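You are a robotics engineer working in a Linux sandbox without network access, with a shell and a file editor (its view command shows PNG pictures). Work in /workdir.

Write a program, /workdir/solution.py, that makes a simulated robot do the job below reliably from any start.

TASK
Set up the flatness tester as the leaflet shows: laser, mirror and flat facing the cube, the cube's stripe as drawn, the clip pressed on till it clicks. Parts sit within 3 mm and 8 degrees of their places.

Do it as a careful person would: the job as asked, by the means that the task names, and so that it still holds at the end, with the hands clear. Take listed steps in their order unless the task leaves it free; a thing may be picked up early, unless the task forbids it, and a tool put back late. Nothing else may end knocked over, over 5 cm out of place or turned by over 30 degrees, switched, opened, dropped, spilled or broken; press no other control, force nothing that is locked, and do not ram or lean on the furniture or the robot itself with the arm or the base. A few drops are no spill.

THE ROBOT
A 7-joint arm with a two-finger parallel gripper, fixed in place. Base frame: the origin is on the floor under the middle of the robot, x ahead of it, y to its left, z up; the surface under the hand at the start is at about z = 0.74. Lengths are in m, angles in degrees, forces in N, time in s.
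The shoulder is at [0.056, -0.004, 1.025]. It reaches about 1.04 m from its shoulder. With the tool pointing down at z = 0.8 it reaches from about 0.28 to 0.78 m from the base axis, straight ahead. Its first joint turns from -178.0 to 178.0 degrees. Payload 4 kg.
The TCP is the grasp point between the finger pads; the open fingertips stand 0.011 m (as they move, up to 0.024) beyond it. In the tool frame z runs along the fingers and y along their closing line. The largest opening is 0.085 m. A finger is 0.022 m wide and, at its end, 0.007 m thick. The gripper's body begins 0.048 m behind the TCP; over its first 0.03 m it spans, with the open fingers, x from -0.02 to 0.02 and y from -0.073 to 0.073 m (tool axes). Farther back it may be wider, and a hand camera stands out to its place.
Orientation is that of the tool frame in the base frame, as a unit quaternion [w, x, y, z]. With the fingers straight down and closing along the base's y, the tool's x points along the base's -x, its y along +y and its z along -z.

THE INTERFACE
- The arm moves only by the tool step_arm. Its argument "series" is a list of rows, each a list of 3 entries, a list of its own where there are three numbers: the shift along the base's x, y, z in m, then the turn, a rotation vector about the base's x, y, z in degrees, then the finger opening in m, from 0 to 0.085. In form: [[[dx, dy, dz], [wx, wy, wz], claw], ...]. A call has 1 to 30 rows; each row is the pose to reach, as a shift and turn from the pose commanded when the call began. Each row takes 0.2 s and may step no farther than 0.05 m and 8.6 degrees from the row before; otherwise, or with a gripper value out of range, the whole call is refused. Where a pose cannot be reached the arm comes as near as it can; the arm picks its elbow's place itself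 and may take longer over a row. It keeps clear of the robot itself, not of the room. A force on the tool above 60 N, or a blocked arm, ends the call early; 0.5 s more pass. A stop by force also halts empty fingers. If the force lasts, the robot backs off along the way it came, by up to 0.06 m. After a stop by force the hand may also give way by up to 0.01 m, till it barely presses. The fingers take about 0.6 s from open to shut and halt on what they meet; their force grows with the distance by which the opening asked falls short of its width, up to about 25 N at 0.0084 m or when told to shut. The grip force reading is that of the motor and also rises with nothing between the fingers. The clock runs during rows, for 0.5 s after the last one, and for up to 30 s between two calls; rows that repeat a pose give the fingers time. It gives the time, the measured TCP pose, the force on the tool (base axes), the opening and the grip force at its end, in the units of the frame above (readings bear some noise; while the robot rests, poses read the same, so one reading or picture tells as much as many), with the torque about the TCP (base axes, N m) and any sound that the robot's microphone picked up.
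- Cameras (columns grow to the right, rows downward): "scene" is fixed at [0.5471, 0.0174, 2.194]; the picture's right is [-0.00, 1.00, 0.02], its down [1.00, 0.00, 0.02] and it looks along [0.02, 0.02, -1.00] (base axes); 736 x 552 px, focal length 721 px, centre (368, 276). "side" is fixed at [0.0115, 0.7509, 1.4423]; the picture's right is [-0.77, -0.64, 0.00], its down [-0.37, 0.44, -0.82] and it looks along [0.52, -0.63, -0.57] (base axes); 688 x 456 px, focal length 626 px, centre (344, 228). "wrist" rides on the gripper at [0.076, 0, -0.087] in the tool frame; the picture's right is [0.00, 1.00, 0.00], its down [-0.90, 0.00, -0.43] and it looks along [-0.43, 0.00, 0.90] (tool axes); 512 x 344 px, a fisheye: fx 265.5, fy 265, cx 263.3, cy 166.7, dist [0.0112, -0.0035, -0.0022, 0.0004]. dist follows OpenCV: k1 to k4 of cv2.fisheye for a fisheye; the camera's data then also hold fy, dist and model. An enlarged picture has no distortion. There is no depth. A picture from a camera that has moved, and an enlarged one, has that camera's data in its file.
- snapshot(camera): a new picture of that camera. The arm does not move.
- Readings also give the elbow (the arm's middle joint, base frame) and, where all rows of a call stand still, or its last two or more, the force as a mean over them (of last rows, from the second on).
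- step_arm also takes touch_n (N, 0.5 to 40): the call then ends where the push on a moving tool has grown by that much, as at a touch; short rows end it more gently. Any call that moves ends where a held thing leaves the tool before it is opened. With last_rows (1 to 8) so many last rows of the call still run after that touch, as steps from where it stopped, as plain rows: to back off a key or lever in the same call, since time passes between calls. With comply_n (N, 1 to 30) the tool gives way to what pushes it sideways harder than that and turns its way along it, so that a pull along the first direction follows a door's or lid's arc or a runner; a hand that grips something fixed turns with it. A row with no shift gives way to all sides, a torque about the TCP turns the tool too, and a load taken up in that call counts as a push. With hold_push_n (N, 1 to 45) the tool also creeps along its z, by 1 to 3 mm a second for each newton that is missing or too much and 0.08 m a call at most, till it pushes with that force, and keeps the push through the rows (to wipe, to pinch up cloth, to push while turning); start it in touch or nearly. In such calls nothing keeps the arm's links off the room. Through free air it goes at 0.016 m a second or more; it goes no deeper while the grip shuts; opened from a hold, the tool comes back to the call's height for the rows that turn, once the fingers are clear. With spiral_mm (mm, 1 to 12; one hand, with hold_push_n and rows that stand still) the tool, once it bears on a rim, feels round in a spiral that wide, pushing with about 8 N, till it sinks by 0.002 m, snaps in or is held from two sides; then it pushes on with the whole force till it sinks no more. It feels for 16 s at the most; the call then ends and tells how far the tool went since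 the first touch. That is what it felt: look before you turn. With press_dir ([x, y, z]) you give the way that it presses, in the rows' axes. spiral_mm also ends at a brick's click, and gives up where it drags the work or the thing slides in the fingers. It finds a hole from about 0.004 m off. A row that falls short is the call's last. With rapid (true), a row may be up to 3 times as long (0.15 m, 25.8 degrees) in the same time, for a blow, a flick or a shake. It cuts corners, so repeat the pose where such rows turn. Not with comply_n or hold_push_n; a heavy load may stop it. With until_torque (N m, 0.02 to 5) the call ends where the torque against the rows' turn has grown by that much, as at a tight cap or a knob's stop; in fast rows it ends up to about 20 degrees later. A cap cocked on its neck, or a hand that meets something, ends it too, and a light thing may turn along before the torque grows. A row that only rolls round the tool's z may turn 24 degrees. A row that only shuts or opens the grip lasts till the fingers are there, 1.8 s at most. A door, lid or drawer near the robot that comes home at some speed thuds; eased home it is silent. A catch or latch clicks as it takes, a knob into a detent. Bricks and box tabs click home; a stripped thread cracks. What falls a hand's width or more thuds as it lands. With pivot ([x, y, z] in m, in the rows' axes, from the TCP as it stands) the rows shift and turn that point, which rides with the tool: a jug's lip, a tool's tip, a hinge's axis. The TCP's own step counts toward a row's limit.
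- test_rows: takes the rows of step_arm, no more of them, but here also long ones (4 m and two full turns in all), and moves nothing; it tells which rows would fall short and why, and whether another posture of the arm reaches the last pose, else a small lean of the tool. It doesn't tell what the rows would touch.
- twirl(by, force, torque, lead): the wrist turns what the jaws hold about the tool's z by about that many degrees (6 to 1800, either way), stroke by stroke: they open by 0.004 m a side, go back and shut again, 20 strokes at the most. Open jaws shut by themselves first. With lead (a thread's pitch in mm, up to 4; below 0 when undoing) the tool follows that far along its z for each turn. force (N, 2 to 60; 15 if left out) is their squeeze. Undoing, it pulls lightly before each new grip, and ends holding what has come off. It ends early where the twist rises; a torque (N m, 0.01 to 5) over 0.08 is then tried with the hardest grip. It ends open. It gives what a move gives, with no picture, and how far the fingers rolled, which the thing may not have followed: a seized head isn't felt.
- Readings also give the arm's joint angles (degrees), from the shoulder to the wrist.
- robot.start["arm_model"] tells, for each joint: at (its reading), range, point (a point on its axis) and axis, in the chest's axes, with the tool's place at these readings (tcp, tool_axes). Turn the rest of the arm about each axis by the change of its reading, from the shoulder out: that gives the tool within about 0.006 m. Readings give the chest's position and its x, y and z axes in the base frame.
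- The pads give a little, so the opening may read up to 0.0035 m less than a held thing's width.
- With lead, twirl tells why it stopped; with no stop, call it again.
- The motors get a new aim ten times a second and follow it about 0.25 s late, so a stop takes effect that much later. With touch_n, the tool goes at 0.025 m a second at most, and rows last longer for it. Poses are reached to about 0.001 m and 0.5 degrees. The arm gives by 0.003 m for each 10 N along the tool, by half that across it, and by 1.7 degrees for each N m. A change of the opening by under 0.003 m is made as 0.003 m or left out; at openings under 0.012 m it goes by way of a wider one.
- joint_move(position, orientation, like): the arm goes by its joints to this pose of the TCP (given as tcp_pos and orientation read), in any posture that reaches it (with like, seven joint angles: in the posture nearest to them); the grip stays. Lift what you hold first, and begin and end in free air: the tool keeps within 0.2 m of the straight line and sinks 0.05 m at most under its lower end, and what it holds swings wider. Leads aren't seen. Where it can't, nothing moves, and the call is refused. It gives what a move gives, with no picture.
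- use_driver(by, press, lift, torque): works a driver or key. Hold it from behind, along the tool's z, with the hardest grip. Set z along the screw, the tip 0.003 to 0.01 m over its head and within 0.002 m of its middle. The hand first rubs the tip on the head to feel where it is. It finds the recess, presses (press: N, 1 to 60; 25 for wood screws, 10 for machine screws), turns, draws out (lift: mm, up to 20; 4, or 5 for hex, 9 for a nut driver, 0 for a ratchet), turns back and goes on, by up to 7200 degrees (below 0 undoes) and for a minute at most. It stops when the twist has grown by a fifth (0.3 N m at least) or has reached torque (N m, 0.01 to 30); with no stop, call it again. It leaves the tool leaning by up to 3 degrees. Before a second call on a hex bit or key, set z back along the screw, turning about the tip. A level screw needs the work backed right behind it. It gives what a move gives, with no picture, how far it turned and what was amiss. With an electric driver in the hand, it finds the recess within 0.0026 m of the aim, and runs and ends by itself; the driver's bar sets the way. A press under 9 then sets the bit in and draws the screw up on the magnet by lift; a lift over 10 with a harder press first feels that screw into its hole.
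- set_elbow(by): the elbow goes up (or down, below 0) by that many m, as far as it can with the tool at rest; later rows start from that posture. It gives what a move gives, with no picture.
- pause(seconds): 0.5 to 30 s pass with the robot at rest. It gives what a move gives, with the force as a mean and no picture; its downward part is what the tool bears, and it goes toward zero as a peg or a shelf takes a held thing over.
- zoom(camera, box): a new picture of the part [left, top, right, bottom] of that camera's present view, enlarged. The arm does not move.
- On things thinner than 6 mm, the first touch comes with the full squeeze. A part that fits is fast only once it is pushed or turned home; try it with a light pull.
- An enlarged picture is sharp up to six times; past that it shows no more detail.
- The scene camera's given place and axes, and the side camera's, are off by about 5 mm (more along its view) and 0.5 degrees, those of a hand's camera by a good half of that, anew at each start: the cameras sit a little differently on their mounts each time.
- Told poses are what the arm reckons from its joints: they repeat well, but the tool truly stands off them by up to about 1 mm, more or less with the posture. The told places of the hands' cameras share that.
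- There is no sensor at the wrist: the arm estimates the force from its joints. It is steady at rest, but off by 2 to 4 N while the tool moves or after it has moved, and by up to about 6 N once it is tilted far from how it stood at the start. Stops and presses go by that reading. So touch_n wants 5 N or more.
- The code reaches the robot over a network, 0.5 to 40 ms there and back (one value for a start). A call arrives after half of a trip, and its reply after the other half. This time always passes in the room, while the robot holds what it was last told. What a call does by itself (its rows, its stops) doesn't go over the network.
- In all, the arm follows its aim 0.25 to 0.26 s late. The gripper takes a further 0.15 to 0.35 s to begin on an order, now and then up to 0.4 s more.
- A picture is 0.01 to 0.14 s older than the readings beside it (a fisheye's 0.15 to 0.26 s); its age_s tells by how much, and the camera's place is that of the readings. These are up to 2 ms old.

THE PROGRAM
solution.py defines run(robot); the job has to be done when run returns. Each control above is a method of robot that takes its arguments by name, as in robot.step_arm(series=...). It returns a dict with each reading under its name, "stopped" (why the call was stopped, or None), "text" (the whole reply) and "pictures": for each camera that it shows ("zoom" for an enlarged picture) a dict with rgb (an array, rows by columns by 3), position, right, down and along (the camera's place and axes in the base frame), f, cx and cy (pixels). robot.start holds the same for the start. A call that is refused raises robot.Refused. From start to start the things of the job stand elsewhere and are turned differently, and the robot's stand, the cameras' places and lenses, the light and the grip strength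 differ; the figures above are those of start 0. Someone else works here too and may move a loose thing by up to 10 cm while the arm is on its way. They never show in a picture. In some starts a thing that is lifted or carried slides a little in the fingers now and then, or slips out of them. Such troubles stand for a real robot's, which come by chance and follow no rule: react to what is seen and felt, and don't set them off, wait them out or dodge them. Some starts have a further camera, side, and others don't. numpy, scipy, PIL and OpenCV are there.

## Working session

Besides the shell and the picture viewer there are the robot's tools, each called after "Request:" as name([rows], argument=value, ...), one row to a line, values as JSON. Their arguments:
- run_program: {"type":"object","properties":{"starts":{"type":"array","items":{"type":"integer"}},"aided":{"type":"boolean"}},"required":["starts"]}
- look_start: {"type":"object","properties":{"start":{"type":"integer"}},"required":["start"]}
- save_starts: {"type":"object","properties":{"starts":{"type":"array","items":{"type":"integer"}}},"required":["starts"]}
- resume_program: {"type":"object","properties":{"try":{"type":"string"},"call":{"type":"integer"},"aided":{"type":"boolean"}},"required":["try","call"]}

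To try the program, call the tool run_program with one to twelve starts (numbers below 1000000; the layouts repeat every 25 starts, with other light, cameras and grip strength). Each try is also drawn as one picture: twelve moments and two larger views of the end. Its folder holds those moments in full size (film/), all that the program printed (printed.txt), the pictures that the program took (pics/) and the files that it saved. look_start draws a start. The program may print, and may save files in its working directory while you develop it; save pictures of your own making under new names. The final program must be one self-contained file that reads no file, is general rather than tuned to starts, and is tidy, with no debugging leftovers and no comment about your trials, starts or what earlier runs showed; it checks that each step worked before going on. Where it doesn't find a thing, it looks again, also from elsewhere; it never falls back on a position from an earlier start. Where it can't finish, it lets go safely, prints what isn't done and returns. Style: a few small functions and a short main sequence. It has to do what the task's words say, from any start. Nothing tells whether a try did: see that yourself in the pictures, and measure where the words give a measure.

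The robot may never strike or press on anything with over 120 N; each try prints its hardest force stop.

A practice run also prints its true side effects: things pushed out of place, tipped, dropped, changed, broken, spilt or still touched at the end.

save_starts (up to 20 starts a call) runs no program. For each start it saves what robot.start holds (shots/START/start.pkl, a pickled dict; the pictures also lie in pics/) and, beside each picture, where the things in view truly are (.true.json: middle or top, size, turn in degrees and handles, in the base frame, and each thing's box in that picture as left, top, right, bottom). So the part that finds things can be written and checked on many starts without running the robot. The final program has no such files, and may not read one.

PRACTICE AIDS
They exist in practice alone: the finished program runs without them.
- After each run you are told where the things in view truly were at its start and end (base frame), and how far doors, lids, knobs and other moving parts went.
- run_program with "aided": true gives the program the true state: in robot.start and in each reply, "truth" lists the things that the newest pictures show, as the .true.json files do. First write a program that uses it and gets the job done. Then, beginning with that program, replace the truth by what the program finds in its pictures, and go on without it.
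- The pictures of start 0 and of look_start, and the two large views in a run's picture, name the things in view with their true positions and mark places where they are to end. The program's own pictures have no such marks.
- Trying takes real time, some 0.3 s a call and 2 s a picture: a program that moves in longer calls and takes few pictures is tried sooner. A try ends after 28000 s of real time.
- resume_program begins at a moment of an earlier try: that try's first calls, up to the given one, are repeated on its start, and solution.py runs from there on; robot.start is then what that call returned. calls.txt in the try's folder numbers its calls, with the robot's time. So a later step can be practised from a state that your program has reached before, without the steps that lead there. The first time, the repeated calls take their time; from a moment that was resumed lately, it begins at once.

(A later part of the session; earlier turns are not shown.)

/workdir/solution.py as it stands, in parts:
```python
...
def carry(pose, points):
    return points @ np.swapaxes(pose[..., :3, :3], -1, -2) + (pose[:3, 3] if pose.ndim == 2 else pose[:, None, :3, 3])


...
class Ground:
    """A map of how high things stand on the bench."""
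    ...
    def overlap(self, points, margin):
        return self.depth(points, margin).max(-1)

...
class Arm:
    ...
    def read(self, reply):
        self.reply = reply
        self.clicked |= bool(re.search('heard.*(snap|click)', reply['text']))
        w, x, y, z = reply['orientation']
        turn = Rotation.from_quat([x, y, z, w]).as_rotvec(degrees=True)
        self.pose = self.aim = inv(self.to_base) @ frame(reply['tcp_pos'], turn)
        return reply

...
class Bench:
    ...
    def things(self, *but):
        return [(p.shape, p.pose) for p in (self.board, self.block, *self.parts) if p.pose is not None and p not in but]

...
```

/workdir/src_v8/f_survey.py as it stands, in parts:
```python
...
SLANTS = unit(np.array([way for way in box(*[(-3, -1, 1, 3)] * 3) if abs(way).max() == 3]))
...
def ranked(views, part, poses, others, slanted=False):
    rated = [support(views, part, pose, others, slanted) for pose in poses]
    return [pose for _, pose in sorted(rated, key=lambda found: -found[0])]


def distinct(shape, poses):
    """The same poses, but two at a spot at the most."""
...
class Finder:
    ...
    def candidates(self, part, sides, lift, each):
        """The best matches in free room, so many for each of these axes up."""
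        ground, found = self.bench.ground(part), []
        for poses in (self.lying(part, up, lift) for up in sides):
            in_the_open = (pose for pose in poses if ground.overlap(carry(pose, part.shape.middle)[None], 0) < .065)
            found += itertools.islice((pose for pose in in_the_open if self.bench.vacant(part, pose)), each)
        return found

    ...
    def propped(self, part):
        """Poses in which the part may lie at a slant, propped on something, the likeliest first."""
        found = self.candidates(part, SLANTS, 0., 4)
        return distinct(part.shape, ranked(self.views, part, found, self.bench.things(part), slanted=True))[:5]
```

```bash
cd /workdir && cat src/e_bench.py src/d_motion.py
```

```text
# ---------------------------------------------------------------- the bench

class Bench:
    """What is known of the things on the bench."""

    def __init__(self):
        self.board, self.block = Part('board', BOARD), Part('slotted block', BLOCK, sides=(UP,))
        self.parts = leaflet_steps(self.board)
        self.clutter = np.full(Ground.SIZE, TABLE + .07, np.float32)
        self.table_top = np.zeros(Ground.SIZE, np.uint8)

    def things(self, *but):
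        return [(p.shape, p.pose) for p in (self.board, self.block, *self.parts) if p.pose is not None and p not in but]

    def heights(self, *but):
        solids = [carry(pose, solid) for shape, pose in self.things(*but) for solid in shape.solids]
        if self.board.pose is not None:
            solids += [carry(self.board.pose, ring(pin + UP * 24, 3, n=6) / 1000) for pin in PINS]
        heights = np.full(Ground.SIZE, TABLE, np.float32)
        for solid in sorted(solids, key=lambda solid: solid[:, 2].max()):
            footprint = cv2.convexHull(Ground.cells(solid)[:, ::-1].astype(np.int32))
            cv2.fillConvexPoly(heights, footprint, max(solid[:, 2].max(), TABLE))
        return heights

    def ground(self, *but):
        return Ground(np.maximum(self.heights(*but), self.clutter))

    def map_clutter(self, edges):
        """Takes the edges that the known things don't account for, filled in, as the rest of what stands here."""
        known = self.heights()
        beside = cv2.dilate(known, Ground.disc(.014))
        for operation, radius in ((cv2.MORPH_CLOSE, .035), (cv2.MORPH_OPEN, .004)):
            own = (beside > TABLE + .001) & (edges < beside + .025)
            in_midair = (known > TABLE + .001) & (edges > known + .06)
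            rest = np.where(own | in_midair, np.float32(TABLE), edges)
            edges = cv2.morphologyEx(rest, operation, Ground.disc(radius))
        self.clutter = edges

    def map_table(self):
        """Notes where there surely is table: under the things, and between them."""
        covered = np.argwhere(self.heights() > TABLE + .001)
        cv2.fillConvexPoly(self.table_top, cv2.convexHull(covered[:, ::-1].astype(np.int32)), 1)

    def floor(self, point):
        """The height of the table, the board or the block under a point."""
        low = np.array([[*point[:2], TABLE + .008]])
        return max([TABLE + thing.shape.high[2] for thing in (self.board, self.block)
                    if thing.pose is not None and thing.shape.contains(carry(inv(thing.pose), low))[0]], default=TABLE)

    def vacant(self, part, pose):
        """Whether a part could lie so without being sunk in the table or in something else."""
        points = carry(pose, part.shape.inside)
        taken = [shape.contains(carry(inv(at), points)) for shape, at in self.things(part)]
        return np.any([points[:, 2] < TABLE, *taken], 0).mean() < .33

    def free_spots(self, part, near, sides):
        """Poses on an open piece of the table, in easy reach, where a part can be gripped afresh."""
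        merit = self.ground(part).openness(TABLE) - norm(Ground.PLACES - near[:2], axis=2) / 30
        merit[(self.table_top == 0) | (norm(Ground.PLACES, axis=2) < .39)] = -1
        x, y = Ground.PLACES[np.unravel_index(merit.argmax(), merit.shape)]
        return [part.shape.resting(up, yaw, (x, y, TABLE)) for up in sides for yaw in range(0, 360, 20)]

    def shift(self, part, pose):
        """Gives a part a new pose; what is fitted to it goes along."""
        for rider in self.parts:
            if rider.fitted and rider.host is part:
                self.shift(rider, pose @ inv(part.pose) @ rider.pose)
        part.pose = pose


def station(radius, azimuth, pitch):
    """A tool pose from which the camera looks down on the bench."""
    pose = tool_pose((0, 0, 0), 180 + azimuth, pitch)
    return nudged(pose, carry(spin(azimuth), np.array([radius, 0, TABLE + .4])) - carry(pose, CAMERA))


STATIONS = [station(radius, azimuth, pitch) for radius, pitch, azimuths in (
    (.44, 20, (30, 0, -30)), (.56, 25, (-39, -13, 13, 39)), (.66, 35, (46, 23, 0, -23, -46)),
    (.77, 40, (-45, -27, -9, 9, 27, 45))) for azimuth in azimuths]
HOME = station(.58, 0, 15)


def viewpoint(point, distance, like, ground, hand):
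    """A tool pose, turned much like the given one, that has the point in clear sight beyond the fingers."""
    aims = np.array([tool_pose(point, heading, pitch) for heading in range(0, 360, 10) for pitch in range(-40, 61, 10)])
    backs = np.array([0, .015, .03, .06, .12, .2])
    tools = np.vstack([aims @ frame((-.012, 0, -distance - back)) for back in backs])
    sights = unit(point - carry(tools, CAMERA[None])[:, 0])
    slant = np.degrees(np.arccos(-sights[:, 2]))
    turn = np.degrees(Rotation.from_matrix(tools[:, :3, :3] @ like[:3, :3].T).magnitude())
    blocked = ground.overlap(point - sights[:, None] * np.linspace(.06, .2, 8)[:, None], .016) > 0
    costs = (strain(tools) + turn / 30 + (np.maximum(abs(slant - 30) - 10, 0) / 12) ** 2 + 5 * blocked
             + np.repeat(backs, len(aims)) / .04)
    for k in np.argsort(costs)[:np.isfinite(costs).sum()]:
        if ground.overlap(carry(tools[k], hand), .016) < -.015:
            return tools[k]
    raise Trouble('a place is out of sight')


def camera_error(sightings):
    """From (camera pose, board pose) pairs: the camera's correction that makes them agree, and the board's pose."""
    first = sightings[0][1]

    def unpack(x):
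        return frame(x[:3] / 1000, x[3:6]), spin(x[6], x[7], x[8], TABLE + x[9] / 1000)

    def misfit(x):
        fix, board = unpack(x)
        off = [carry(camera @ fix @ inv(camera) @ seen, BOARD.corners) - carry(board, BOARD.corners)
               for camera, seen in sightings]
        return np.r_[1000 * np.ravel(off), x[:3] / 4, x[3:6], 4 * x[9]]

    start = np.r_[np.zeros(6), np.degrees(np.arctan2(first[1, 0], first[0, 0])), first[:2, 3], 0]
    return unpack(least_squares(misfit, start, loss='soft_l1').x)

# ---------------------------------------------------------------- the arm

def work_frame(scene):
    """The work frame in the base frame. The work lies where the fixed camera is aimed."""
    eye, along = np.array(scene['position']), np.array(scene['along'])
    return nudged(np.eye(4), turn=UP * bearing(eye + along * (TABLE - eye[2]) / along[2]), about=SHOULDER)


class Arm:
    """The robot's moves and pictures, in terms of poses."""

    def __init__(self, robot):
        self.robot, self.opening, self.clicked = robot, .085, False
        self.to_base, self.lens = work_frame(robot.start['pictures']['scene']), robot.start['pictures']['wrist']
        self.read(robot.start)
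        self.mount = inv(self.to_base @ self.pose) @ camera_pose(self.lens)

    def read(self, reply):
        self.reply = reply
        self.clicked |= bool(re.search('heard.*(snap|click)', reply['text']))
        w, x, y, z = reply['orientation']
        turn = Rotation.from_quat([x, y, z, w]).as_rotvec(degrees=True)
        self.pose = self.aim = inv(self.to_base) @ frame(reply['tcp_pos'], turn)
        return reply

    def follow(self, poses, **options):
        """One call through these poses; gives why it was stopped, if it was."""
        rows = [[*((self.to_base[:3, :3] @ v).tolist() for v in gap(self.aim, pose)), self.opening] for pose in poses]
        stopped = self.read(self.robot.step_arm(series=rows, **options))['stopped']
        shift, turn = gap(self.pose, poses[-1])
        if not stopped and norm(self.reply['force']) > 8:
            self.aim = poses[-1]
        elif not stopped and norm(shift) < .003 and norm(turn) < 1.5:
            self.aim = nudged(self.pose, .7 * shift, .7 * turn)     # the arm rests a little off its aim
        return stopped

    def slide(self, goal, step=.02, **options):
        """A short straight move."""
        shift, turn = gap(self.aim, goal)
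        n = int(min(max(norm(shift) / step, norm(turn) / 6) + 1, 29))
        return self.follow([nudged(self.aim, shift * k / n, turn * k / n) for k in range(1, n + 1)] + [goal], **options)

    def grip(self, opening):
        self.opening = float(np.clip(opening, 0, .085))
        self.follow([self.aim] * 2)
        return self.reply['grip_width']

    def leg(self, start, goal, roll):
        """Rows from one pose to another that turn the way the wrist, now at `roll`, can go."""
        a, b = tool_angles(start), tool_angles(goal)
        expected = posture(goal)[2] - roll + bearing(goal[:3, 3]) - bearing(start[:3, 3])
        turn = np.r_[expected + wrap(b[0] - a[0] - expected), b[1:] - a[1:]]
        shift = goal[:3, 3] - start[:3, 3]
        n = int(max(norm(shift) / .042, norm(turn) / 7.5)) + 1
        return [tool_pose(start[:3, 3] + shift * k / n, *(a + turn * k / n)) for k in range(1, n + 1)]

    def route(self, goal, ground, points, radius, upright, lowest):
        """Up, across at the `lowest` height or above, and down, turning no farther out than `radius`, if so asked
        with the fingers straight down. Gives a cost and the rows."""
        def midway(pose):
            out = (pose[:3, 3] - SHOULDER) * (1, 1, 0)
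            pose = tool_pose(pose[:3, 3], tool_angles(pose)[0]) if upright else pose
            return nudged(pose, -unit(out) * max(norm(out) - radius, 0))

        def rows(height):
            corners = self.pose, midway(self.pose), midway(goal), goal
            stops = [self.pose, *(drawn_in(raised(pose, height - pose[2, 3])) for pose in corners), goal]
            rolls = [self.reply['joint angles'][6]] * 3 + [posture(stop)[2] for stop in stops[3:]]
            legs = [self.leg(a, b, roll) for a, b, roll in zip(stops, stops[1:], rolls) if norm(a - b) > 1e-4]
            return sum(legs, []) or [goal]

        level = np.array(rows(TABLE))
        swept = carry(level, points)
        rise = np.maximum(ground.overlap(swept, .016), TABLE + .035 - swept[..., 2].min(1))
        height = max(max(level[:, 2, 3] + rise) + .012, lowest)
        path = rows(height)
        reach, bend, _ = posture(np.array(path))
        out_of_range = 2 * (reach.max() > .732) + 2 * (bend.max() > 116)
        straight = max(50 - bend.min(), 0) / 100 + max(20 - bend.min(), 0) / 20           # a straight wrist may flip
        return height + .002 * len(path) + out_of_range + straight, path

    def travel(self, goal, ground, points):
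        """Goes to a pose, keeping these points of the hand and its load clear of the ground."""
        low, high = sorted((self.pose[2, 3], goal[2, 3]))
        ways = itertools.product((1, .64, .56, .48), (False, True), (low, high) if high > low + .05 else [low])
        path = min((self.route(goal, ground, points, *way) for way in ways), key=lambda route: route[0])[1]
        while path:
            leg, path = path[:29], path[29:]
            stopped = self.follow(leg + leg[-1:] * (not path))
            shift, turn = gap(self.pose, leg[-1])
            if stopped or norm(shift) > .004 or norm(turn) > 2.5:
                raise Trouble(stopped or 'the arm fell short')

    def twisted(self, limit=45):
        joints = self.reply['joint angles']
        return abs(joints[2]) > limit or joints[5] < 0

    def untwist(self, goals):
        """Goes by the joints to one of these poses in free air, in the posture that the planning takes for granted."""
        for goal in self.to_base @ np.array(goals):
            x, y, z, w = Rotation.from_matrix(goal[:3, :3]).as_quat()
            like = [float(bearing(goal[:3, 3])), 10, 0, 90, 0, 50, float(posture(goal)[2])]
            with suppress(self.robot.Refused):
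                self.read(self.robot.joint_move(position=goal[:3, 3].tolist(), orientation=[w, x, y, z], like=like))
            if not self.twisted():
                return

    def fingers(self):
        width = self.reply['grip_width']
        return Shape(finger_boxes(width + .002, width), step=50), self.pose

    def view(self, picture):
        return View(picture, self.pose @ self.mount, [self.fingers()])

    def snapshot(self):
        return self.view(self.robot.snapshot(camera='wrist')['pictures']['wrist'])

    def zoom(self, points):
        """An enlarged picture of the hand camera that takes in these points."""
        pixels = View(self.lens, self.pose @ self.mount).project(points)
        size = np.array(self.lens['rgb'].shape[1::-1])
        half = np.clip(np.ptp(pixels, axis=0).max() / 2 + 3, 43, 150)
        middle = np.clip((pixels.min(0) + pixels.max(0)) / 2, half, size - half)
        reply = self.robot.zoom(camera='wrist', box=np.r_[middle - half, middle + half].tolist())
        return self.view(reply['pictures']['zoom'])
```

```bash
cd /workdir && cat src/c_plan.py
```

```text
# ---------------------------------------------------------------- the hand and the room it needs

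SHOULDER = np.array([.06, 0, 1.025])
UPPER_ARM, FOREARM, HAND_LENGTH = .4208, .3143, .3096
CAMERA = np.array([.076, 0, -.087])
HAND_BODY = [box((-40, 40), (-44, 44), (-190, -76)), box((-45, 45), (-45, 45), (-330, -190)),
             box((60, 92), (-15, 15), (-118, -79)), box((90, 103), (-15, 15), (-118, -88)),
             box((40, 88), (-50, 50), (-170, -118)), box((-61, -37), (-26, 26), (-135, -74))]
FINGERS_DOWN = np.diag([-1., 1, -1, 1])
PUSH, RUN_UP = .04, .014                             # how far a stroke pushes a part, and goes at most to meet it
MARGIN = .005                                        # between an open finger and the part


def tool_pose(position, heading, pitch=0., roll=0.):
    return frame(position, (0, 0, heading)) @ frame(turn=(0, pitch, 0)) @ frame(turn=(roll, 0, 0)) @ FINGERS_DOWN


def tool_angles(pose):
    """Heading, pitch and roll of a tool pose."""
    return Rotation.from_matrix((pose @ FINGERS_DOWN)[:3, :3]).as_euler('ZYX', degrees=True)


def bearing(point):
    return np.degrees(np.arctan2(point[1] - SHOULDER[1], point[0] - SHOULDER[0]))


def tip_length(width):
    """How far the fingertips stand beyond the TCP at this opening."""
    return np.sqrt(.0575 ** 2 - (width / 2 - .0057) ** 2) - .033


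def finger_boxes(width, opening):
    """The room that the fingers take between two openings, and the palm, in the tool frame (mm)."""
    inner, outer, tip = 500 * width, 500 * opening, 1000 * tip_length(width)
    finger = [box((-11, 11), (inner, outer + 8), (tip - 12, tip)),
              box((-11, 11), (inner, outer + 13), (tip - 38, tip - 10)),
              box((-20, 20), (inner, outer + 33), (-78, 1000 * tip_length(opening) - 35))]
    return [b for link in finger for b in mirrored(link, 1)] + [box((-20, 20), (-66, 66), (-95, -48))]


def hand_points(width, opening):
    """Points all over the hand's surface, closest together at the fingertips."""
    points = []
    for corners in finger_boxes(width, opening) + HAND_BODY:
        low, high = corners.min(0), corners.max(0)
        step = 4.5 if high[2] > 0 else 9 if high[2] > -40 else 15
        grid = box(*(np.linspace(a, b, int(np.ceil((b - a) / step)) + 1) for a, b in zip(low, high)))
        points.append(grid[((grid == low) | (grid == high)).any(1)])
    return np.vstack(points) / 1000


def posture(tools):
    """For tool poses, with the elbow up: the wrist's distance from the shoulder, its bend and its roll."""
    x, z = tools[..., :3, 0], tools[..., :3, 2]
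    arm = tools[..., :3, 3] - HAND_LENGTH * z - SHOULDER
    reach, ahead = norm(arm, axis=-1), unit(arm)
    slant = np.arccos(np.clip((reach ** 2 + FOREARM ** 2 - UPPER_ARM ** 2) / (2 * reach * FOREARM), -1, 1))[..., None]
    forearm = np.cos(slant) * ahead - np.sin(slant) * unit(UP - ahead[..., 2:] * ahead)
    bend = np.degrees(np.arccos(np.clip(dot(forearm, z), -1, 1)))
    return reach, bend, np.degrees(np.arctan2(dot(np.cross(x, forearm), z), dot(x, forearm)))


def drawn_in(tool):
    """The tool pose, moved toward the base if the arm can't stretch so far."""
    arm = tool[:3, 3] - HAND_LENGTH * tool[:3, 2] - SHOULDER
    excess = norm(arm[:2]) - np.sqrt(max(.729 ** 2 - arm[2] ** 2, 0))
    return nudged(tool, -unit(arm * (1, 1, 0)) * max(excess, 0))


def in_range(tools):
    reach, bend, roll = posture(tools)
    return np.all((reach < .733) & (bend < 116) & (abs(roll) < 174))


def strain(tools):
    """How awkward tool poses are for the arm; infinite where it can't take them."""
    reach, bend, roll = posture(tools)
    cost = (np.maximum(reach - .70, 0) / .015 + np.maximum(abs(roll) - 140, 0) / 15
            + np.maximum(35 - bend, 0) / 10 + np.maximum(bend - 105, 0) / 5)
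    return np.where((reach < .729) & (reach > .27) & (bend > 15) & (bend < 114) & (abs(roll) < 168), cost, np.inf)


def effort(tools):
    """How awkward tool poses are to grip or let go in, and to rise from."""
    usable = (tools[:, 2, 2] < -.53) & (abs(tools[:, 2, 1]) < .6)
    costs = np.full(len(tools), np.inf)
    costs[usable] = (lean(tools[usable]) / 28) ** 2 + strain(tools[usable]) + strain(raised(tools[usable], .04)) / 2
    return costs


class Ground:
    """A map of how high things stand on the bench."""
    ORIGIN, CELL, SIZE = np.array([.1, -.8]), .002, (550, 800)
    PLACES = ORIGIN + CELL * np.indices(SIZE).transpose(1, 2, 0)

    def __init__(self, heights):
        self.heights, self.widened = heights, {}

    @classmethod
    def cells(cls, points):
        return np.clip(np.rint((points[..., :2] - cls.ORIGIN) / cls.CELL).astype(int), 0, np.array(cls.SIZE) - 1)

    @classmethod
    def disc(cls, radius):
        return cv2.getStructuringElement(cv2.MORPH_ELLIPSE, (2 * round(radius / cls.CELL) + 1,) * 2)

    def depth(self, points, margin):
        """How far each point must rise to be above all that stands within `margin` of it."""
        if margin not in self.widened:
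            self.widened[margin] = cv2.dilate(self.heights, self.disc(margin))
        cells = self.cells(points)
        return self.widened[margin][cells[..., 0], cells[..., 1]] - points[..., 2]

    def overlap(self, points, margin):
        return self.depth(points, margin).max(-1)

    def openness(self, level):
        """A map of how well a part at this level could be gripped: away from all that is higher, and in easy reach."""
        room = ndimage.distance_transform_edt(self.heights < level + .005) * self.CELL
        radius = norm(self.PLACES, axis=2)
        return np.minimum(room, .09) - abs(radius - .5) / 5 - np.maximum(radius - .8, 0)


# ---------------------------------------------------------------- grasps

def grasps_across(part, axis):
    """Tool poses, in the part's frame, that close along one of its axes, and a cost for each."""
    shape, closing = part.shape, np.eye(3)[axis]
    width, sides = (shape.high - shape.low)[axis], []
    for face in (shape.low[axis] + .0003, shape.high[axis] - .0003):
        grid = box(*([face] if k == axis else np.arange(shape.low[k] + .0007, shape.high[k], .0015) for k in range(3)))
        sides.append(grid[shape.contains(grid)] - shape.middle)
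    tips = box(np.arange(-40, 41, 4), [0], np.arange(-16, 20, 2)) / 1000
    poses, costs, across = [], [], np.eye(4)
    across[:3, :3] = np.roll(np.eye(3), axis - 1, 0)
    for angle in range(0, 360, 5):
        tool = frame(shape.middle, closing * angle) @ across
        faces = [side @ tool[:3, :3] for side in sides]
        under = [(abs(f[:, 0] - tips[:, :1]) < .0105) & (f[:, 2] < tips[:, 2:] - .001) & (f[:, 2] > tips[:, 2:] - .037)
                 for f in faces]
        area = 2.25 * np.minimum(under[0].sum(1), under[1].sum(1))
        off_centre = abs(under[0] @ faces[0][:, 0]) / np.maximum(under[0].sum(1), 1)
        behind = tips[:, 2] - carry(inv(tool), shape.corners)[:, 2].min()
        for k in np.flatnonzero((area > 15) & (behind < .045)):
            grasp = tool @ frame(tips[k] - UP * tip_length(width))
            poses += [grasp, grasp @ np.diag([-1., -1, 1, 1])]
            costs += [150 / area[k] + off_centre[k] / .015 + abs(tips[k, 0]) / .03 + part.grip_cost[axis]] * 2
    return poses, costs


class Grasps:
    """All the ways to grip a part."""

    def __init__(self, part):
        found = [grasps_across(part, axis) for axis in range(3)]
        self.poses, self.costs = np.array(sum((f[0] for f in found), [])), np.array(sum((f[1] for f in found), []))
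        self.axes = np.repeat(range(3), [len(f[0]) for f in found])
        self.widths = part.shape.high - part.shape.low
        self.points = [hand_points(width, min(width + 2 * MARGIN, .085)) for width in self.widths]

    def room_cost(self, k, pose, ground):
        return crowding(ground, carry(pose @ self.poses[k], self.points[self.axes[k]]))

    def best(self, poses, ground, tool, beat=np.inf, among=True):
        """The cheapest grasp that suits these poses of the part, coming from this tool pose: its cost and index."""
        turning = .3 * (1 - self.poses[:, :3, 0] @ (inv(poses[0]) @ tool)[:3, 0])
        costs, best = self.costs + turning + sum(effort(pose @ self.poses) for pose in poses), (beat, None)
        costs = np.where(among, costs, np.inf)
        for k in np.argsort(costs):
            cost = costs[k]
            if cost >= best[0]:
                break
            for pose in poses:
                cost += self.room_cost(k, pose, ground) if cost < best[0] else 0
            best = min(best, (cost, k), key=lambda choice: choice[0])
        return best

    def shun(self, k):
        """Makes a grasp that failed, and those much like it, dearer."""
        self.costs += 1.5 * (dot(self.poses[:, :3, :3], self.poses[k, :3, :3]).sum(1) > 2.9)


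def crowding(ground, points):
    """How tight the room is for the hand; infinite where it would touch something."""
    if ground.overlap(points, .002) > -.002:
        return np.inf
    upper = points[points[:, 2] > TABLE + .05]
    return .7 * (ground.overlap(points, .006) > -.004) + .5 * (ground.overlap(upper, .016) > -.012)


def push_ways(part, bare):
    """The directions in which a part can slide to more room and no farther off, each with the room that it gains."""
    body, centre = carry(part.pose, part.shape.points), part.centre()
    openness = bare.openness(body[:, 2].min())
    for way in ring((0, 0, 0), 1, n=16):
        end = centre + way * PUSH
        gain = openness[tuple(Ground.cells(end))] - openness[tuple(Ground.cells(centre))]
        free = bare.overlap(body + way * np.linspace(.01, PUSH, 4)[:, None, None], 0).max() < .003
        if free and gain > .002 and norm(end[:2]) < max(norm(centre[:2]), .8):
            yield way, gain


def push_leans(centre):
    """Tool poses with the shut fingertips at the origin, for pushing a thing at this point; the easiest first."""
    leans = np.array([tool_pose((0, 0, 0), heading, pitch) @ frame(-UP * tip_length(0)) @ spin(twist)
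                      for pitch in (0, 15, 30, 37, 44, 51) for heading in range(0, 360, 15 if pitch else 360)
                      for twist in range(0, 360, 30)])
    costs = effort(frame(centre) @ leans)
    return [(costs[k], leans[k]) for k in np.argsort(costs)[:np.isfinite(costs).sum()]]


def plan_push(part, ground, bare):
    """How the shut fingertips can push or drag a part to where there is more room: the tool's first pose and the
    direction. They should meet it squarely, low and in line with its middle. `bare` is the ground without the part."""
    hand, centre, body = hand_points(0, 0), part.centre(), carry(part.pose, part.shape.corners) - part.centre()
    spots = centre + box(*[np.arange(-.048, .05, .004)] * 2, [0])
    ways, best = list(push_ways(part, bare)), (np.inf, None)
    for ease, tool in push_leans(centre):
        if not ways or ease + min(-100 * gain for _, gain in ways) > best[0]:
            break
        points, fingers = carry(tool, hand), carry(tool, hand[hand[:, 2] > -.02])
        starts = spots + UP * (ground.overlap(points + spots[:, None], .002) + .003)[:, None]
        for way, gain in ways:
            moved, aside = fingers + starts[:, None] + way * RUN_UP, np.cross(UP, way)
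            hits = np.all([ground.depth(moved + aside * off, 0) > .002 for off in (-.005, .005)], 0)
            hits &= bare.depth(moved, 0) < 0
            met = np.einsum('ij,ijk->ik', hits, moved - centre) / np.maximum(hits.sum(1), 1)[:, None]
            tipping = (met[:, 2] - body[:, 2].min()) / (body @ way).max()
            costs = 20 / (hits.sum(1) + 1e-9) + tipping ** 2 + (met @ aside / .004) ** 2 - 100 * gain
            for k in np.argsort(costs)[:min(12, (hits.sum(1) > 2).sum())]:
                path = starts[k] + way * np.linspace(0, PUSH + RUN_UP / 2, 6)[:, None]
                ends = np.array([nudged(tool, path[0]), nudged(tool, path[-1])])
                cost = costs[k] + effort(ends).max()
                if cost < best[0]:
                    cost += 2 * crowding(bare, np.vstack(points + path[:, None]))
                    best = min(best, (cost, (ends[0], way)), key=lambda choice: choice[0])
    return best[1]
```

```bash
cd /workdir && cat src/a_shapes.py
```

```text
"""Sets up the flatness tester in the leaflet's order.

Parts are found and measured by fitting their edges to the hand camera's pictures. A grasp is chosen
that suits both where a part lies and where it goes; failing that, the part is first put down elsewhere.
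Poses are 4 x 4 matrices in metres, in the work frame: the base frame, turned about the arm's first joint
to face the work. The parts' drawings are in millimetres.
"""
import itertools
import re
from contextlib import suppress

import cv2
import numpy as np
from numpy.linalg import inv, norm
from scipy import ndimage
from scipy.optimize import least_squares
from scipy.sparse.csgraph import connected_components
from scipy.spatial import ConvexHull, KDTree
from scipy.spatial.transform import Rotation

TABLE = 0.74
X, Y, UP = np.eye(3)


class Trouble(Exception):
    """A step went wrong; the text says how."""


# ---------------------------------------------------------------- poses

def frame(shift=(0, 0, 0), turn=(0, 0, 0)):
    pose = np.eye(4)
    pose[:3, :3] = Rotation.from_rotvec(turn, degrees=True).as_matrix()
    pose[:3, 3] = shift
    return pose


def spin(yaw, x=0., y=0., z=0.):
    return frame((x, y, z), (0, 0, yaw))


def raised(pose, by):
    return frame(UP * by) @ pose


def nudged(pose, shift=(0, 0, 0), turn=(0, 0, 0), about=(0, 0, 0)):
    """The pose shifted, and turned round one of its own points, all in the work frame's axes."""
    point = carry(pose, np.asarray(about, float))
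    return frame(point + shift, turn) @ frame(-point) @ pose


def carry(pose, points):
    return points @ np.swapaxes(pose[..., :3, :3], -1, -2) + (pose[:3, 3] if pose.ndim == 2 else pose[:, None, :3, 3])


def gap(start, end):
    """Shift and turn from one pose to another, in the axes that they are given in."""
    turn = Rotation.from_matrix(end[:3, :3] @ start[:3, :3].T).as_rotvec(degrees=True)
    return end[:3, 3] - start[:3, 3], turn


def lean(pose):
    return np.degrees(np.arccos(np.minimum(abs(pose[..., 2, 2]), 1)))


def levelled(pose, about):
    """An upright pose without its slight tilt."""
    return nudged(pose, turn=np.degrees(np.cross(pose[:3, 2], UP)), about=about)


def unit(v):
    return v / np.maximum(norm(v, axis=-1, keepdims=True), 1e-12)


def dot(a, b):
    return np.sum(a * b, -1)


def wrap(angle):
    return (angle + 180) % 360 - 180


# ---------------------------------------------------------------- shapes

def box(x, y, z):
    return np.array(list(itertools.product(x, y, z)), float)


def prism(axis, span, outline):
    return np.array([np.roll([s, a, b], axis) for a, b in outline for s in span], float)


def ring(centre, radius, axis=2, n=20):
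    a = np.arange(n) * 2 * np.pi / n
    return np.roll(np.c_[radius * np.cos(a), radius * np.sin(a), 0 * a], axis - 2, axis=1) + centre


def rod(x0, x1, z, radius):
    return np.vstack([ring((x, 0, z), radius, 0) for x in (x0, x1)])


def oblong(x0, x1, y0, y1, z):
    return np.array([[x0, y0, z], [x1, y0, z], [x1, y1, z], [x0, y1, z]], float)


def mirrored(solid, *axes):
    solids = [solid]
    for axis in axes:
        solids += [s * np.where(np.arange(3) == axis, -1, 1) for s in solids]
    return solids


def wall(axis, span, inner, outer, foot, top):
    """A wall that runs along x or y, with a lead-in on its inner top edge."""
    outline = [(inner, foot), (outer, foot), (outer, top), (inner + 1, top), (inner, top - 1.5)]
    return prism(axis, span, [p[::-1] for p in outline] if axis else outline)


def holes(z):
    return [(ring((x, 0, level), 3.55), normal) for x in (-11, 11) for level, normal in ((z, UP), (0, -UP))]


class Shape:
    """Convex solids and flat marks, with sample points along every edge that a picture can show."""

    def __init__(self, solids, marks=(), step=1.):
        self.solids = [s / 1000 for s in solids]
        self.corners = np.vstack(self.solids)
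        self.low, self.high = self.corners.min(0), self.corners.max(0)
        self.middle, self.radius = (self.low + self.high) / 2, norm(self.high - self.low) / 2
        hulls = [ConvexHull(s) for s in self.solids]
        self.planes = [np.unique(h.equations.round(7), axis=0) for h in hulls]
        edges = [(*h.points[np.delete(h.simplices[f], k)], h.equations[f, :3], h.equations[g, :3])
                 for h in hulls for (f, k), g in np.ndenumerate(h.neighbors)
                 if g > f and h.equations[f, :3] @ h.equations[g, :3] < .9995]
        edges += [(loop[k - 1] / 1000, loop[k] / 1000, np.array(normal), np.array(normal))
                  for loop, normal in marks for k in range(len(loop) == 2, len(loop))]
        samples = [(a + (b - a) * (k + .5) / n, unit(b - a), n1, n2) for a, b, n1, n2 in edges
                   for n in [max(1, round(norm(b - a) * 1000 / step))] for k in range(n)]
        points, along, n1, n2 = np.array(samples).transpose(1, 0, 2)
        around = np.array([self.contains(points + 1.2e-4 * (np.cos(a) * n1 + np.sin(a) * np.cross(along, n1)))
                           for a in np.radians(np.arange(15, 360, 30))])
        flush = (around.sum(0) == 6) & ((around != np.roll(around, 1, 0)).sum(0) == 2) & (dot(n1, n2) < .85)
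        keep = ~flush & ~around.all(0)
        self.points, self.along, self.n1, self.n2 = points[keep], along[keep], n1[keep], n2[keep]
        self.is_mark = dot(self.n1, self.n2) > .9995
        self.is_round = (dot(self.n1, self.n2) > .85) & ~self.is_mark
        grid = box(*np.linspace(self.low, self.high, 17)[1::2].T)
        self.inside = grid[self.contains(grid)]

    def contains(self, points):
        return np.any([(points @ p[:, :3].T + p[:, 3]).max(1) < 0 for p in self.planes], 0)

    def hides(self, points, eye):
        hidden = np.zeros(len(points), bool)
        for p in self.planes:
            a, b = p[:, :3] @ points.T + p[:, 3:] + 5e-5, (p[:, :3] @ eye + p[:, 3] + 5e-5)[:, None]
            t = a / (a - b + 1e-12)
            hidden |= np.where(a > 0, np.where(b < 0, t, 2), 0).max(0) < np.where((a <= 0) & (b > 0), t, 1).min(0)
        return hidden

    def visible(self, pose, eye, others=()):
        """Indices of the edge points in sight of the eye, given other (shape, pose) pairs."""
        own_eye = carry(inv(pose), eye)
        front1, front2 = dot(own_eye - self.points, self.n1) > 0, dot(own_eye - self.points, self.n2) > 0
        seen = np.flatnonzero(np.where(self.is_round, front1 != front2, front1 | front2))
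        seen = seen[~self.hides(self.points[seen], own_eye)]
        middle = carry(pose, self.middle)
        for shape, at in others:
            if norm(np.cross(carry(at, shape.middle) - eye, unit(middle - eye))) < shape.radius + self.radius:
                seen = seen[~shape.hides(carry(inv(at) @ pose, self.points[seen]), carry(inv(at), eye))]
        return seen

    def resting(self, up, yaw, place=(0, 0, 0)):
        """The pose in which it lies on a place with this axis of its own upward."""
        pose = spin(yaw) @ frame(turn=Rotation.align_vectors([UP], [up])[0].as_rotvec(degrees=True))
        return nudged(pose, place - np.r_[carry(pose, self.middle)[:2], carry(pose, self.corners)[:, 2].min()])

    def twins(self):
        """Its turns that fill the same box but differ in looks, beginning with no turn."""
        size, found = self.high - self.low, []
        for turn in sorted(Rotation.create_group('O').as_rotvec(degrees=True), key=lambda t: norm(t * (2, 2, 1))):
            twin = frame(self.middle, turn) @ frame(-self.middle)
            if np.allclose(abs(twin[:3, :3]) @ size, size):
                points = KDTree(carry(twin, self.points))
                found += [twin] * all(points.query(carry(other, self.points))[0].max() > .0012 for other in found)
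        return np.array(found)


# The board's places as the leaflet shows them from above, the laser at -x: x and y in mm, turn in degrees.
PLACES = {'cradle': (-98, 0, 0), 'seat': (30, 0, 0), 'flat': (30, 70, 0), 'mirror': (108, 0, -90),
          'screen': (30, -70, 0), 'lens': (-33, 0, 90)}
PINS = [carry(spin(turn, x, y), np.array([side, 0, 0])) for x, y, turn in PLACES.values() for side in (-11, 11)]
DECK = box((-139.6, 139.6), (-94.7, 94.7), (0, 16))
PRINT = [(oblong(*sides, 16), UP) for sides in ((-134.1, -19.85, -89.25, -58), (-60, 97, -.75, .75),
                                                (29.25, 30.75, -59.1, 59.1))]
GRID = [(ring(hole, radius, n=8), UP) for hole in box(range(-125, 126, 25), range(-75, 76, 25), [16])
        for radius in (1.95, 2.38) if hole[0] > -20 or hole[1] > -60]
BOARD = Shape([DECK], PRINT + [(ring(pin + UP * 23.8, 1.65, n=10), UP) for pin in PINS], step=3)
BOARD_CLOSE = Shape([DECK], PRINT + GRID, step=1.5)
BLOCK = Shape([box((-25, 25), (-72, 72), (0, 17.7))], step=2)
HOLDER = Shape([box((-24.05, 24.05), (-11, 11), (0, 10))] + mirrored(wall(1, (-11, 11), 18.45, 24.05, 10, 33.85), 0)
               + mirrored(wall(0, (14.55, 18.45), 4.4, 11, 10, 33.85), 0, 1), holes(10))
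SEAT = Shape([box((-18, 18), (-18, 18), (0, 19.5))] + mirrored(wall(1, (-18, 18), 12.9, 18, 19.5, 25.5), 0)
             + mirrored(wall(0, (-12.9, 12.9), 12.9, 18, 19.5, 25.5), 1), holes(19.5))
CRADLE = Shape([box((-19, 19), (-16, 16), (0, 21.4))] + mirrored(wall(0, (-19, 19), 10.35, 16, 21.4, 31.5), 1)
               + mirrored(wall(1, (16, 19), 9.45, 14, 11.5, 31.5), 0, 1), holes(21.4))
STRIPE = (carry(spin(45), oblong(-15.6, 15.6, -1.25, 1.25, 25)), UP)
CAP = [(carry(spin(turn), box([12.45], (-12.4, 12.4), [22.85])), carry(spin(turn), X)) for turn in (0, 90, 180, 270)]
CUBE = Shape([box((-12.4, 12.4), (-12.4, 12.4), (0.2, 25))], [STRIPE, *CAP])
LASER = Shape(mirrored(prism(1, (-12, 12), [(0, 32), (24, 32), (24, 20.7), (22, 19.5), (2, 19.5), (0, 20.7)]), 0)
              + [rod(-19.5, 19.5, 12, 10), rod(32, 39, 12, 4)])
CLIP = Shape([box((-9, 9), (-19.55, 19.55), (22.9, 27.9))] + mirrored(box((-9, 9), (10.8, 19.55), (12.3, 22.9)), 1)
             + mirrored(prism(0, (-9, 9), [(19.55, 0), (19.55, 12.3), (16.45, 12.3), (16.45, 2), (17.55, 0)]), 1))
SLOTS = box([0], (-.057, -.019, .019, .057), [.005])
SLAB = box((-18, 18), (-4, 4), (0, 46))
FACED_PLATE = Shape([SLAB], [(ring((0, -4.1, 22), 12.5, 1, 48), (0, -1, 0))])
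CLEAR_PLATE = Shape([SLAB], [(ring((0, 4.1 * side, 22), 12.5, 1, 48), (0, side, 0)) for side in (-1, 1)])


class Part:
    """A thing on the bench. It goes on `host` at `place`, sinking `depth` into it. `turns` are the turns
    about its z that leave it alike, `grip_cost` rates gripping it along its x, y and z, and `sides` are
    those of its axes that can point up when it lies loose, the usual one first."""

    def __init__(self, name, shape, host=None, place=None, depth=0., turns=(0, 180), grip_cost=(0, 0, 0),
                 sides=(UP, X, Y, -UP), colour=None):
        self.name, self.shape, self.host, self.place, self.depth = name, shape, host, place, depth
        self.turns, self.grip_cost, self.sides, self.colour = turns, grip_cost, sides, colour
        self.pose, self.fitted, self.unsure = None, False, False        # unsure: which way round it is
        self.last_seen, self.up = None, sides[0]                        # what is known while it is lost

    def goals(self):
        return [self.host.pose @ self.place @ spin(turn) for turn in self.turns]

    def centre(self):
        return carry(self.pose, self.shape.middle)

    def stayed(self, pose):
        """Whether it still lies much as in this earlier pose."""
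        corners = self.shape.corners
        return norm(carry(self.pose, corners) - carry(pose, corners), axis=1).max() < self.shape.radius / 4

    def lose(self):
        self.last_seen, self.up = self.centre(), self.pose[2, :3]
        self.pose, self.fitted = None, False

    def check_place(self, tilt=7):
        """Notes whether it sits in its place; if so, its pose is taken the way round that the leaflet has it."""
        self.fitted, goal, middle = False, self.goals()[0], self.shape.middle
        weights = (.2, 1, 1) if self.shape is LASER else 1              # the laser's roll is set right at the end
        for pose in (self.pose @ spin(turn) for turn in self.turns):
            turned = gap(pose, goal)[1] @ goal[:3, :3] * weights
            if norm(carry(pose, middle) - carry(goal, middle)) < .005 and norm(turned) < tilt:
                self.pose, self.fitted = pose, True
                break
        return self.fitted


def leaflet_steps(board):
    """The parts in the order of the leaflet's steps 2 to 8."""
    def pinned(name, shape, place):
        x, y, turn = PLACES[place]
        return Part(name, shape, board, spin(turn, x / 1000, y / 1000, .016), .008, grip_cost=(0, .6, 0))

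    def plate(name, colour, faced):
        return Part(name, FACED_PLATE if faced else CLEAR_PLATE, holders[name], frame(UP * .01), .024,
                    (0,) if faced else (0, 180), (0, 2, 0), (UP, Y, -Y, X), colour)

    cradle, seat = pinned('cradle', CRADLE, 'cradle'), pinned('seat', SEAT, 'seat')
    holders = {name: pinned(name + ' holder', HOLDER, name) for name in ('flat', 'mirror', 'screen', 'lens')}
    return [cradle, seat,
            Part('cube', CUBE, seat, frame(UP * .0195), .006),
            Part('laser', LASER, cradle, frame(UP * .0194), .012, (0,), (1.5, 0, 0), (UP, X), 'gold'),
            Part('clip', CLIP, cradle, frame(UP * .0192), .0123, (0, 180), (2, 0, 2), (X, UP, Y, -UP), 'red'),
            *holders.values(),
            plate('flat', 'gold', faced=True), plate('mirror', 'green', faced=True),
            plate('screen', 'white', faced=False), plate('lens', 'blue', faced=False)]
```

```bash
cd /workdir && cat src/b_vision.py
```

```text
# ---------------------------------------------------------------- pictures

# How far a fit may shift (m) and turn (degrees) a pose; the last two are in the tool's axes.
LYING = np.array([.02, .02, .0007, .2, .2, 20])
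LOOSE = np.array([.005, .005, .005, 6, 6, 6])
SLIDING = np.array([.005, .0005, .005, .1, .1, .1])
SWIVELLING = np.array([.005, .0005, .005, .1, 4, .1])
SURE, LIKELY = .55, .36                              # the agreement asked of a new find, and of a thing that stayed put
CLEARLY = 25                                         # the lead in evidence that settles a choice between poses
COLOURS = {'gold': (.45, .37, .18), 'green': (.21, .48, .31), 'blue': (.17, .31, .52), 'red': (.5, .26, .24),
           'white': (.32, .345, .335)}


def camera_pose(picture):
    axes = np.array([picture['right'], picture['down'], picture['along']]).T
    return frame(picture['position'], Rotation.from_matrix(axes).as_rotvec(degrees=True))


class View:
    """A picture with the pose of its camera and the (shape, pose) pairs that are always in its way."""

    def __init__(self, picture, pose, blinds=()):
        self.picture, self.pose, self.eye, self.rgb = picture, pose, pose[:3, 3], picture['rgb']
        self.blinds, self.slopes = blinds, None

    def project(self, points):
        lens, seen = self.picture, (points - self.eye) @ self.pose[:3, :3]
        if 'dist' in lens:
            angle = np.arctan2(norm(seen[..., :2], axis=-1, keepdims=True), seen[..., 2:])
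            bend = 1 + sum(k * angle ** (2 * i + 2) for i, k in enumerate(lens['dist']))
            flat = unit(seen[..., :2]) * angle * bend
        else:
            flat = seen[..., :2] / np.maximum(seen[..., 2:], 1e-3)
        return flat * (lens['f'], lens.get('fy', lens['f'])) + (lens['cx'] - .5, lens['cy'] - .5)

    def rays(self, pixels):
        flat = (pixels + .5 - (self.picture['cx'], self.picture['cy'])) / self.picture['f']
        return np.concatenate([flat, np.ones_like(flat[..., :1])], -1) @ self.pose[:3, :3].T

    def shows(self, pixels, border=3):
        return np.all((pixels > border) & (pixels < np.array(self.rgb.shape[1::-1]) - border), -1)

    def pixel_size(self, point):
        return norm(point - self.eye) / self.picture['f']

    def patch(self, centre, half, pixel):
        """An undistorted view aimed at a point, `half` metres to each side, `pixel` metres a pixel."""
        n, pose = 2 * int(half / pixel), self.pose.copy()
        pose[:3, 2] = unit(centre - self.eye)
        pose[:3, 0] = unit(np.cross(pose[:3, 1], pose[:3, 2]))
        pose[:3, 1] = np.cross(pose[:3, 2], pose[:3, 0])
        view = View({'rgb': None, 'f': norm(centre - self.eye) / pixel, 'cx': n / 2, 'cy': n / 2}, pose, self.blinds)
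        source = self.project(self.eye + view.rays(np.dstack(np.mgrid[:n, :n][::-1]))).astype(np.float32)
        smooth = cv2.GaussianBlur(self.rgb, (0, 0), max(.4 * pixel / self.pixel_size(centre), .3))
        view.rgb = cv2.remap(smooth, source, None, cv2.INTER_CUBIC, borderMode=cv2.BORDER_REPLICATE)
        return view

    def gradients(self):
        if self.slopes is None:
            self.slopes = gradients(self.rgb)
        return self.slopes

    def outline(self, shape, pose, others=()):
        """The edge points in the picture: their indices, pixels and normals."""
        seen = shape.visible(pose, self.eye, [*others, *self.blinds])
        pixels = self.project(carry(pose, shape.points[seen]))
        along = self.project(carry(pose, shape.points[seen] + 1e-4 * shape.along[seen])) - pixels
        ok = self.shows(pixels) & (norm(along, axis=1) > .25e-4 / self.pixel_size(pose[:3, 3]))
        return seen[ok], pixels[ok], unit(along[ok])[:, ::-1] * (1, -1)


def gradients(rgb):
    smooth = cv2.GaussianBlur(rgb.astype(np.float32), (0, 0), .8)
    level = 64 * np.sqrt(cv2.blur(smooth.mean(2), (21, 21)) + 6)[..., None]
    return cv2.Scharr(smooth, -1, 1, 0) / level, cv2.Scharr(smooth, -1, 0, 1) / level


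def edge_field(gx, gy, faint=.08):
    """Two channels that tell the edges' direction but neither their sign nor, much, their strength."""
    xx, yy, xy = dot(gx, gx), dot(gy, gy), dot(gx, gy)
    return np.dstack([xx - yy, 2 * xy]) / (xx + yy + faint ** 2)[..., None]


def edge_offsets(view, pixels, normals, reach):
    """How far along each normal the picture's nearest clear edge lies, in pixels; nan where there is none."""
    steps, along = np.arange(-reach, reach + .1, .5), normals[:, ::-1] * (1, -1)
    if not len(pixels):
        return np.zeros(0)
    lines = [(pixels[:, None] + steps[:, None] * normals[:, None] + k * along[:, None]).astype(np.float32)
             for k in (-1.5, 0, 1.5)]
    gx, gy = (sum(cv2.remap(g, line, None, cv2.INTER_LINEAR) for line in lines) / 3 for g in view.gradients())
    across, askew = (norm(gx * d[:, :1, None] + gy * d[:, 1:, None], axis=2) for d in (normals, along))
    before, here, after = across[:, :-2], across[:, 1:-1], across[:, 2:]
    peak = (here > before) & (here >= after) & (here > 2.5 * askew[:, 1:-1]) & (here > .07)
    merit = peak * np.sqrt(np.minimum(here, .4)) / (1 + (2 * steps[1:-1] / reach) ** 2)
    best = np.arange(len(pixels)), merit.argmax(1)
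    fine = .25 * (before - after)[best] / np.minimum((before - 2 * here + after)[best], -1e-9)
    return np.where(merit[best] > 0, steps[1:-1][best[1]] + fine, np.nan)


def borne_out(view, shape, pose, others):
    """For each spot of the picture where the shape should show an edge, whether it does."""
    seen, pixels, normals = view.outline(shape, pose, others)
    pixel, to_eye = view.pixel_size(pose[:3, 3]), carry(inv(pose), view.eye) - shape.points[seen]
    bevel = (dot(to_eye, shape.n1[seen]) > 0) & (dot(to_eye, shape.n2[seen]) > 0) & ~shape.is_mark[seen]
    allowed = np.maximum(.8, (.00018 + .00015 * bevel) / pixel)
    close = abs(edge_offsets(view, pixels, normals, max(3, .0006 / pixel))) < allowed
    spots = np.unique(np.rint(pixels / max(1.5, .0008 / pixel)) @ (1, 1j), return_inverse=True)[1]
    return np.bincount(spots, close) > 0


def agreement(view, shape, pose, others=()):
    close = borne_out(view, shape, pose, others)
    return close.sum() / (len(close) + 5)


def evidence(view, shape, pose, others=()):
    """Unlike the agreement, this grows with the length of the edges in sight, so it can rank rival poses."""
    close = borne_out(view, shape, pose, others)
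    return close.sum() - .5 * (~close).sum()


def believed(score, pose, expected, point):
    return score > (LIKELY if norm(carry(pose, point) - carry(expected, point)) < .0025 else SURE)


def colour(view, shape, pose, others):
    """The name of the colour of a shape's +x end."""
    seen = shape.visible(pose, view.eye, [*others, *view.blinds])
    seen = seen[(shape.points[seen, 0] > shape.high[0] - .018) & ~shape.is_mark[seen]]
    pixels = view.project(carry(pose, shape.points[seen] - .002 * (shape.n1[seen] + shape.n2[seen])))
    columns, rows = np.rint(pixels[view.shows(pixels)]).astype(int).T
    rgb = np.median(view.rgb[rows, columns], 0) + 1. if len(rows) else np.ones(3)
    hue = min(COLOURS, key=lambda name: norm(rgb / rgb.sum() - COLOURS[name]))
    return 'dark' if hue == 'white' and rgb.mean() < np.percentile(view.rgb[::8, ::8], 90) / 2 else hue


def fit(views, shape, start, slack, others, reach):
    """Moves a pose till the shape's edges lie on those of the pictures."""
    def moved(x):
        return nudged(start, x[:3] * slack[:3], x[3:] * slack[3:], shape.middle)

    def misfit(view, stage):
        """For each edge point: how it moves with the pose, and how far it is off, in units of the stage's reach."""
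        span = np.geomspace(max(reach / view.pixel_size(carry(start, shape.middle)), 3), 2.5, 6)[stage]
        seen, pixels, normals = view.outline(shape, moved(x), others)
        slope = [dot(view.project(carry(pose, shape.points[seen])) - pixels, normals) / 1e-4 for pose in probes]
        rows = np.c_[np.transpose(slope), edge_offsets(view, pixels, normals, span)] / span
        return rows[np.isfinite(rows[:, 6])]

    x = np.zeros(6)
    for stage in range(6):
        probes, step = [moved(x + d) for d in np.eye(6) * 1e-4], np.zeros(6)
        rows = np.vstack([misfit(view, stage) for view in views])
        if len(rows) < 15:
            return start
        slope, offsets = rows[:, :6], rows[:, 6]
        for _ in range(5):
            weight = 1800 * len(views) / len(rows) / (1 + 25 * (offsets - slope @ step) ** 2)
            step = np.linalg.solve(slope.T * weight @ slope + np.eye(6), slope.T * weight @ offsets - x)
        x += step
    return moved(x)


def search(view, shape, guesses, span, others=(), normal=UP, focus=None):
    """Slides each guessed pose over the plane with this normal, up to `span` (or, given two, across and down
    the picture); gives the best matches. `focus` is the centre and radius of a piece of the shape to go by."""
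    centre, radius = focus or (np.mean([carry(pose, shape.middle) for pose in guesses], 0), shape.radius)
    pixel = max(radius / (120 if focus else 42), .7 * view.pixel_size(centre))
    patch = view.patch(centre, 1.15 * radius + np.max(span) + 4 * pixel, pixel)
    field = cv2.GaussianBlur(edge_field(*patch.gradients()), (0, 0), .6)
    margin, matches = (np.ones(2) * span / pixel).astype(int), []
    for pose in guesses:
        _, pixels, normals = patch.outline(shape, pose, others)
        inner = patch.shows(pixels, margin + 1)
        cell, (nx, ny) = np.rint(pixels[inner]).astype(int) - margin, normals[inner].T
        stencil = np.zeros((*(len(field) - 2 * margin[::-1]), 2), np.float32)
        stencil[cell[:, 1], cell[:, 0]] = np.c_[nx * nx - ny * ny, 2 * nx * ny]
        scores = cv2.matchTemplate(field, stencil, cv2.TM_CCORR) / (dot(stencil, stencil).sum() + 20)
        _, score, _, where = cv2.minMaxLoc(scores)
        ray = patch.rays(patch.project(centre) + where - margin)
        hit = patch.eye + ray * dot(centre - patch.eye, normal) / dot(ray, normal)
        matches.append((score, nudged(pose, hit - centre)))
    return sorted(matches, key=lambda match: -match[0])


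def measure(view, shape, guesses, span, slack, others=(), **how):
    """The best fit from the guesses' best matches."""
    starts = [start for _, start in search(view, shape, guesses, span, others, **how)[:3]]
    reaches = (.0006, .0012) if 'focus' in how else (shape.radius / 40, shape.radius / 16)
    fits = [fit([view], shape, start, slack, others, reach) for start in starts for reach in reaches]
    return max(fits, key=lambda pose: evidence(view, shape, pose, others))


def measure_leaning(view, shape, pose, span, others):
    """The best fit when the shape may be tilted any way from this pose."""
    dice, sight = np.random.default_rng(0), unit(carry(pose, shape.middle) - view.eye)
    for spread in (16, 9, 4):
        throws = dice.normal(0, spread, (10 * spread, 4))
        guesses = [nudged(pose, sight * throw[3] / 2500, throw[:3], shape.middle) for throw in throws]
        rivals = pose, measure(view, shape, [pose, *guesses], span, LOOSE, others)
        pose = max(rivals, key=lambda rival: evidence(view, shape, rival, others))
    return pose
```

```bash
cd /workdir && cp -r src my/src_v9 2>/dev/null; python3 - <<'E'
p='src/f_survey.py'
s=open(p).read()
old='''        found = self.candidates(part, SLANTS, 0., 4)
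        return distinct(part.shape, ranked(self.views, part, found, self.bench.things(part), slanted=True))[:5]
'''
new='''        shape, clutter, found = part.shape, Ground(self.bench.clutter), self.candidates(part, SLANTS, 0., 4)
        found = distinct(shape, ranked(self.views, part, found, self.bench.things(part), slanted=True))
        return found[:3] + [pose for pose in found[3:] if clutter.overlap(carry(pose, shape.middle)[None], .03) < 0][:4]
'''
assert old in s
open(p,'w').write(s.replace(old,new))
E
my/build.sh; awk 'length>120' solution.py; grep -n "dbg\|DROP\|open(" solution.py | head; python3 -m pyflakes solution.py 2>/dev/null | head; tail -12 solution.py
```

```text
1683 solution.py
        try:
            self.free_hand()
            self.go(HOME)
        except (Trouble, self.arm.robot.Refused) as trouble:
            print(f'Could not draw back: {trouble}')


def run(robot):
    job = Job(robot)
    done = job.work()
    job.draw_back()
    print('The flatness tester is set up.' if done else 'Not done: ' + ', '.join(job.undone() or ['the last check']))
```

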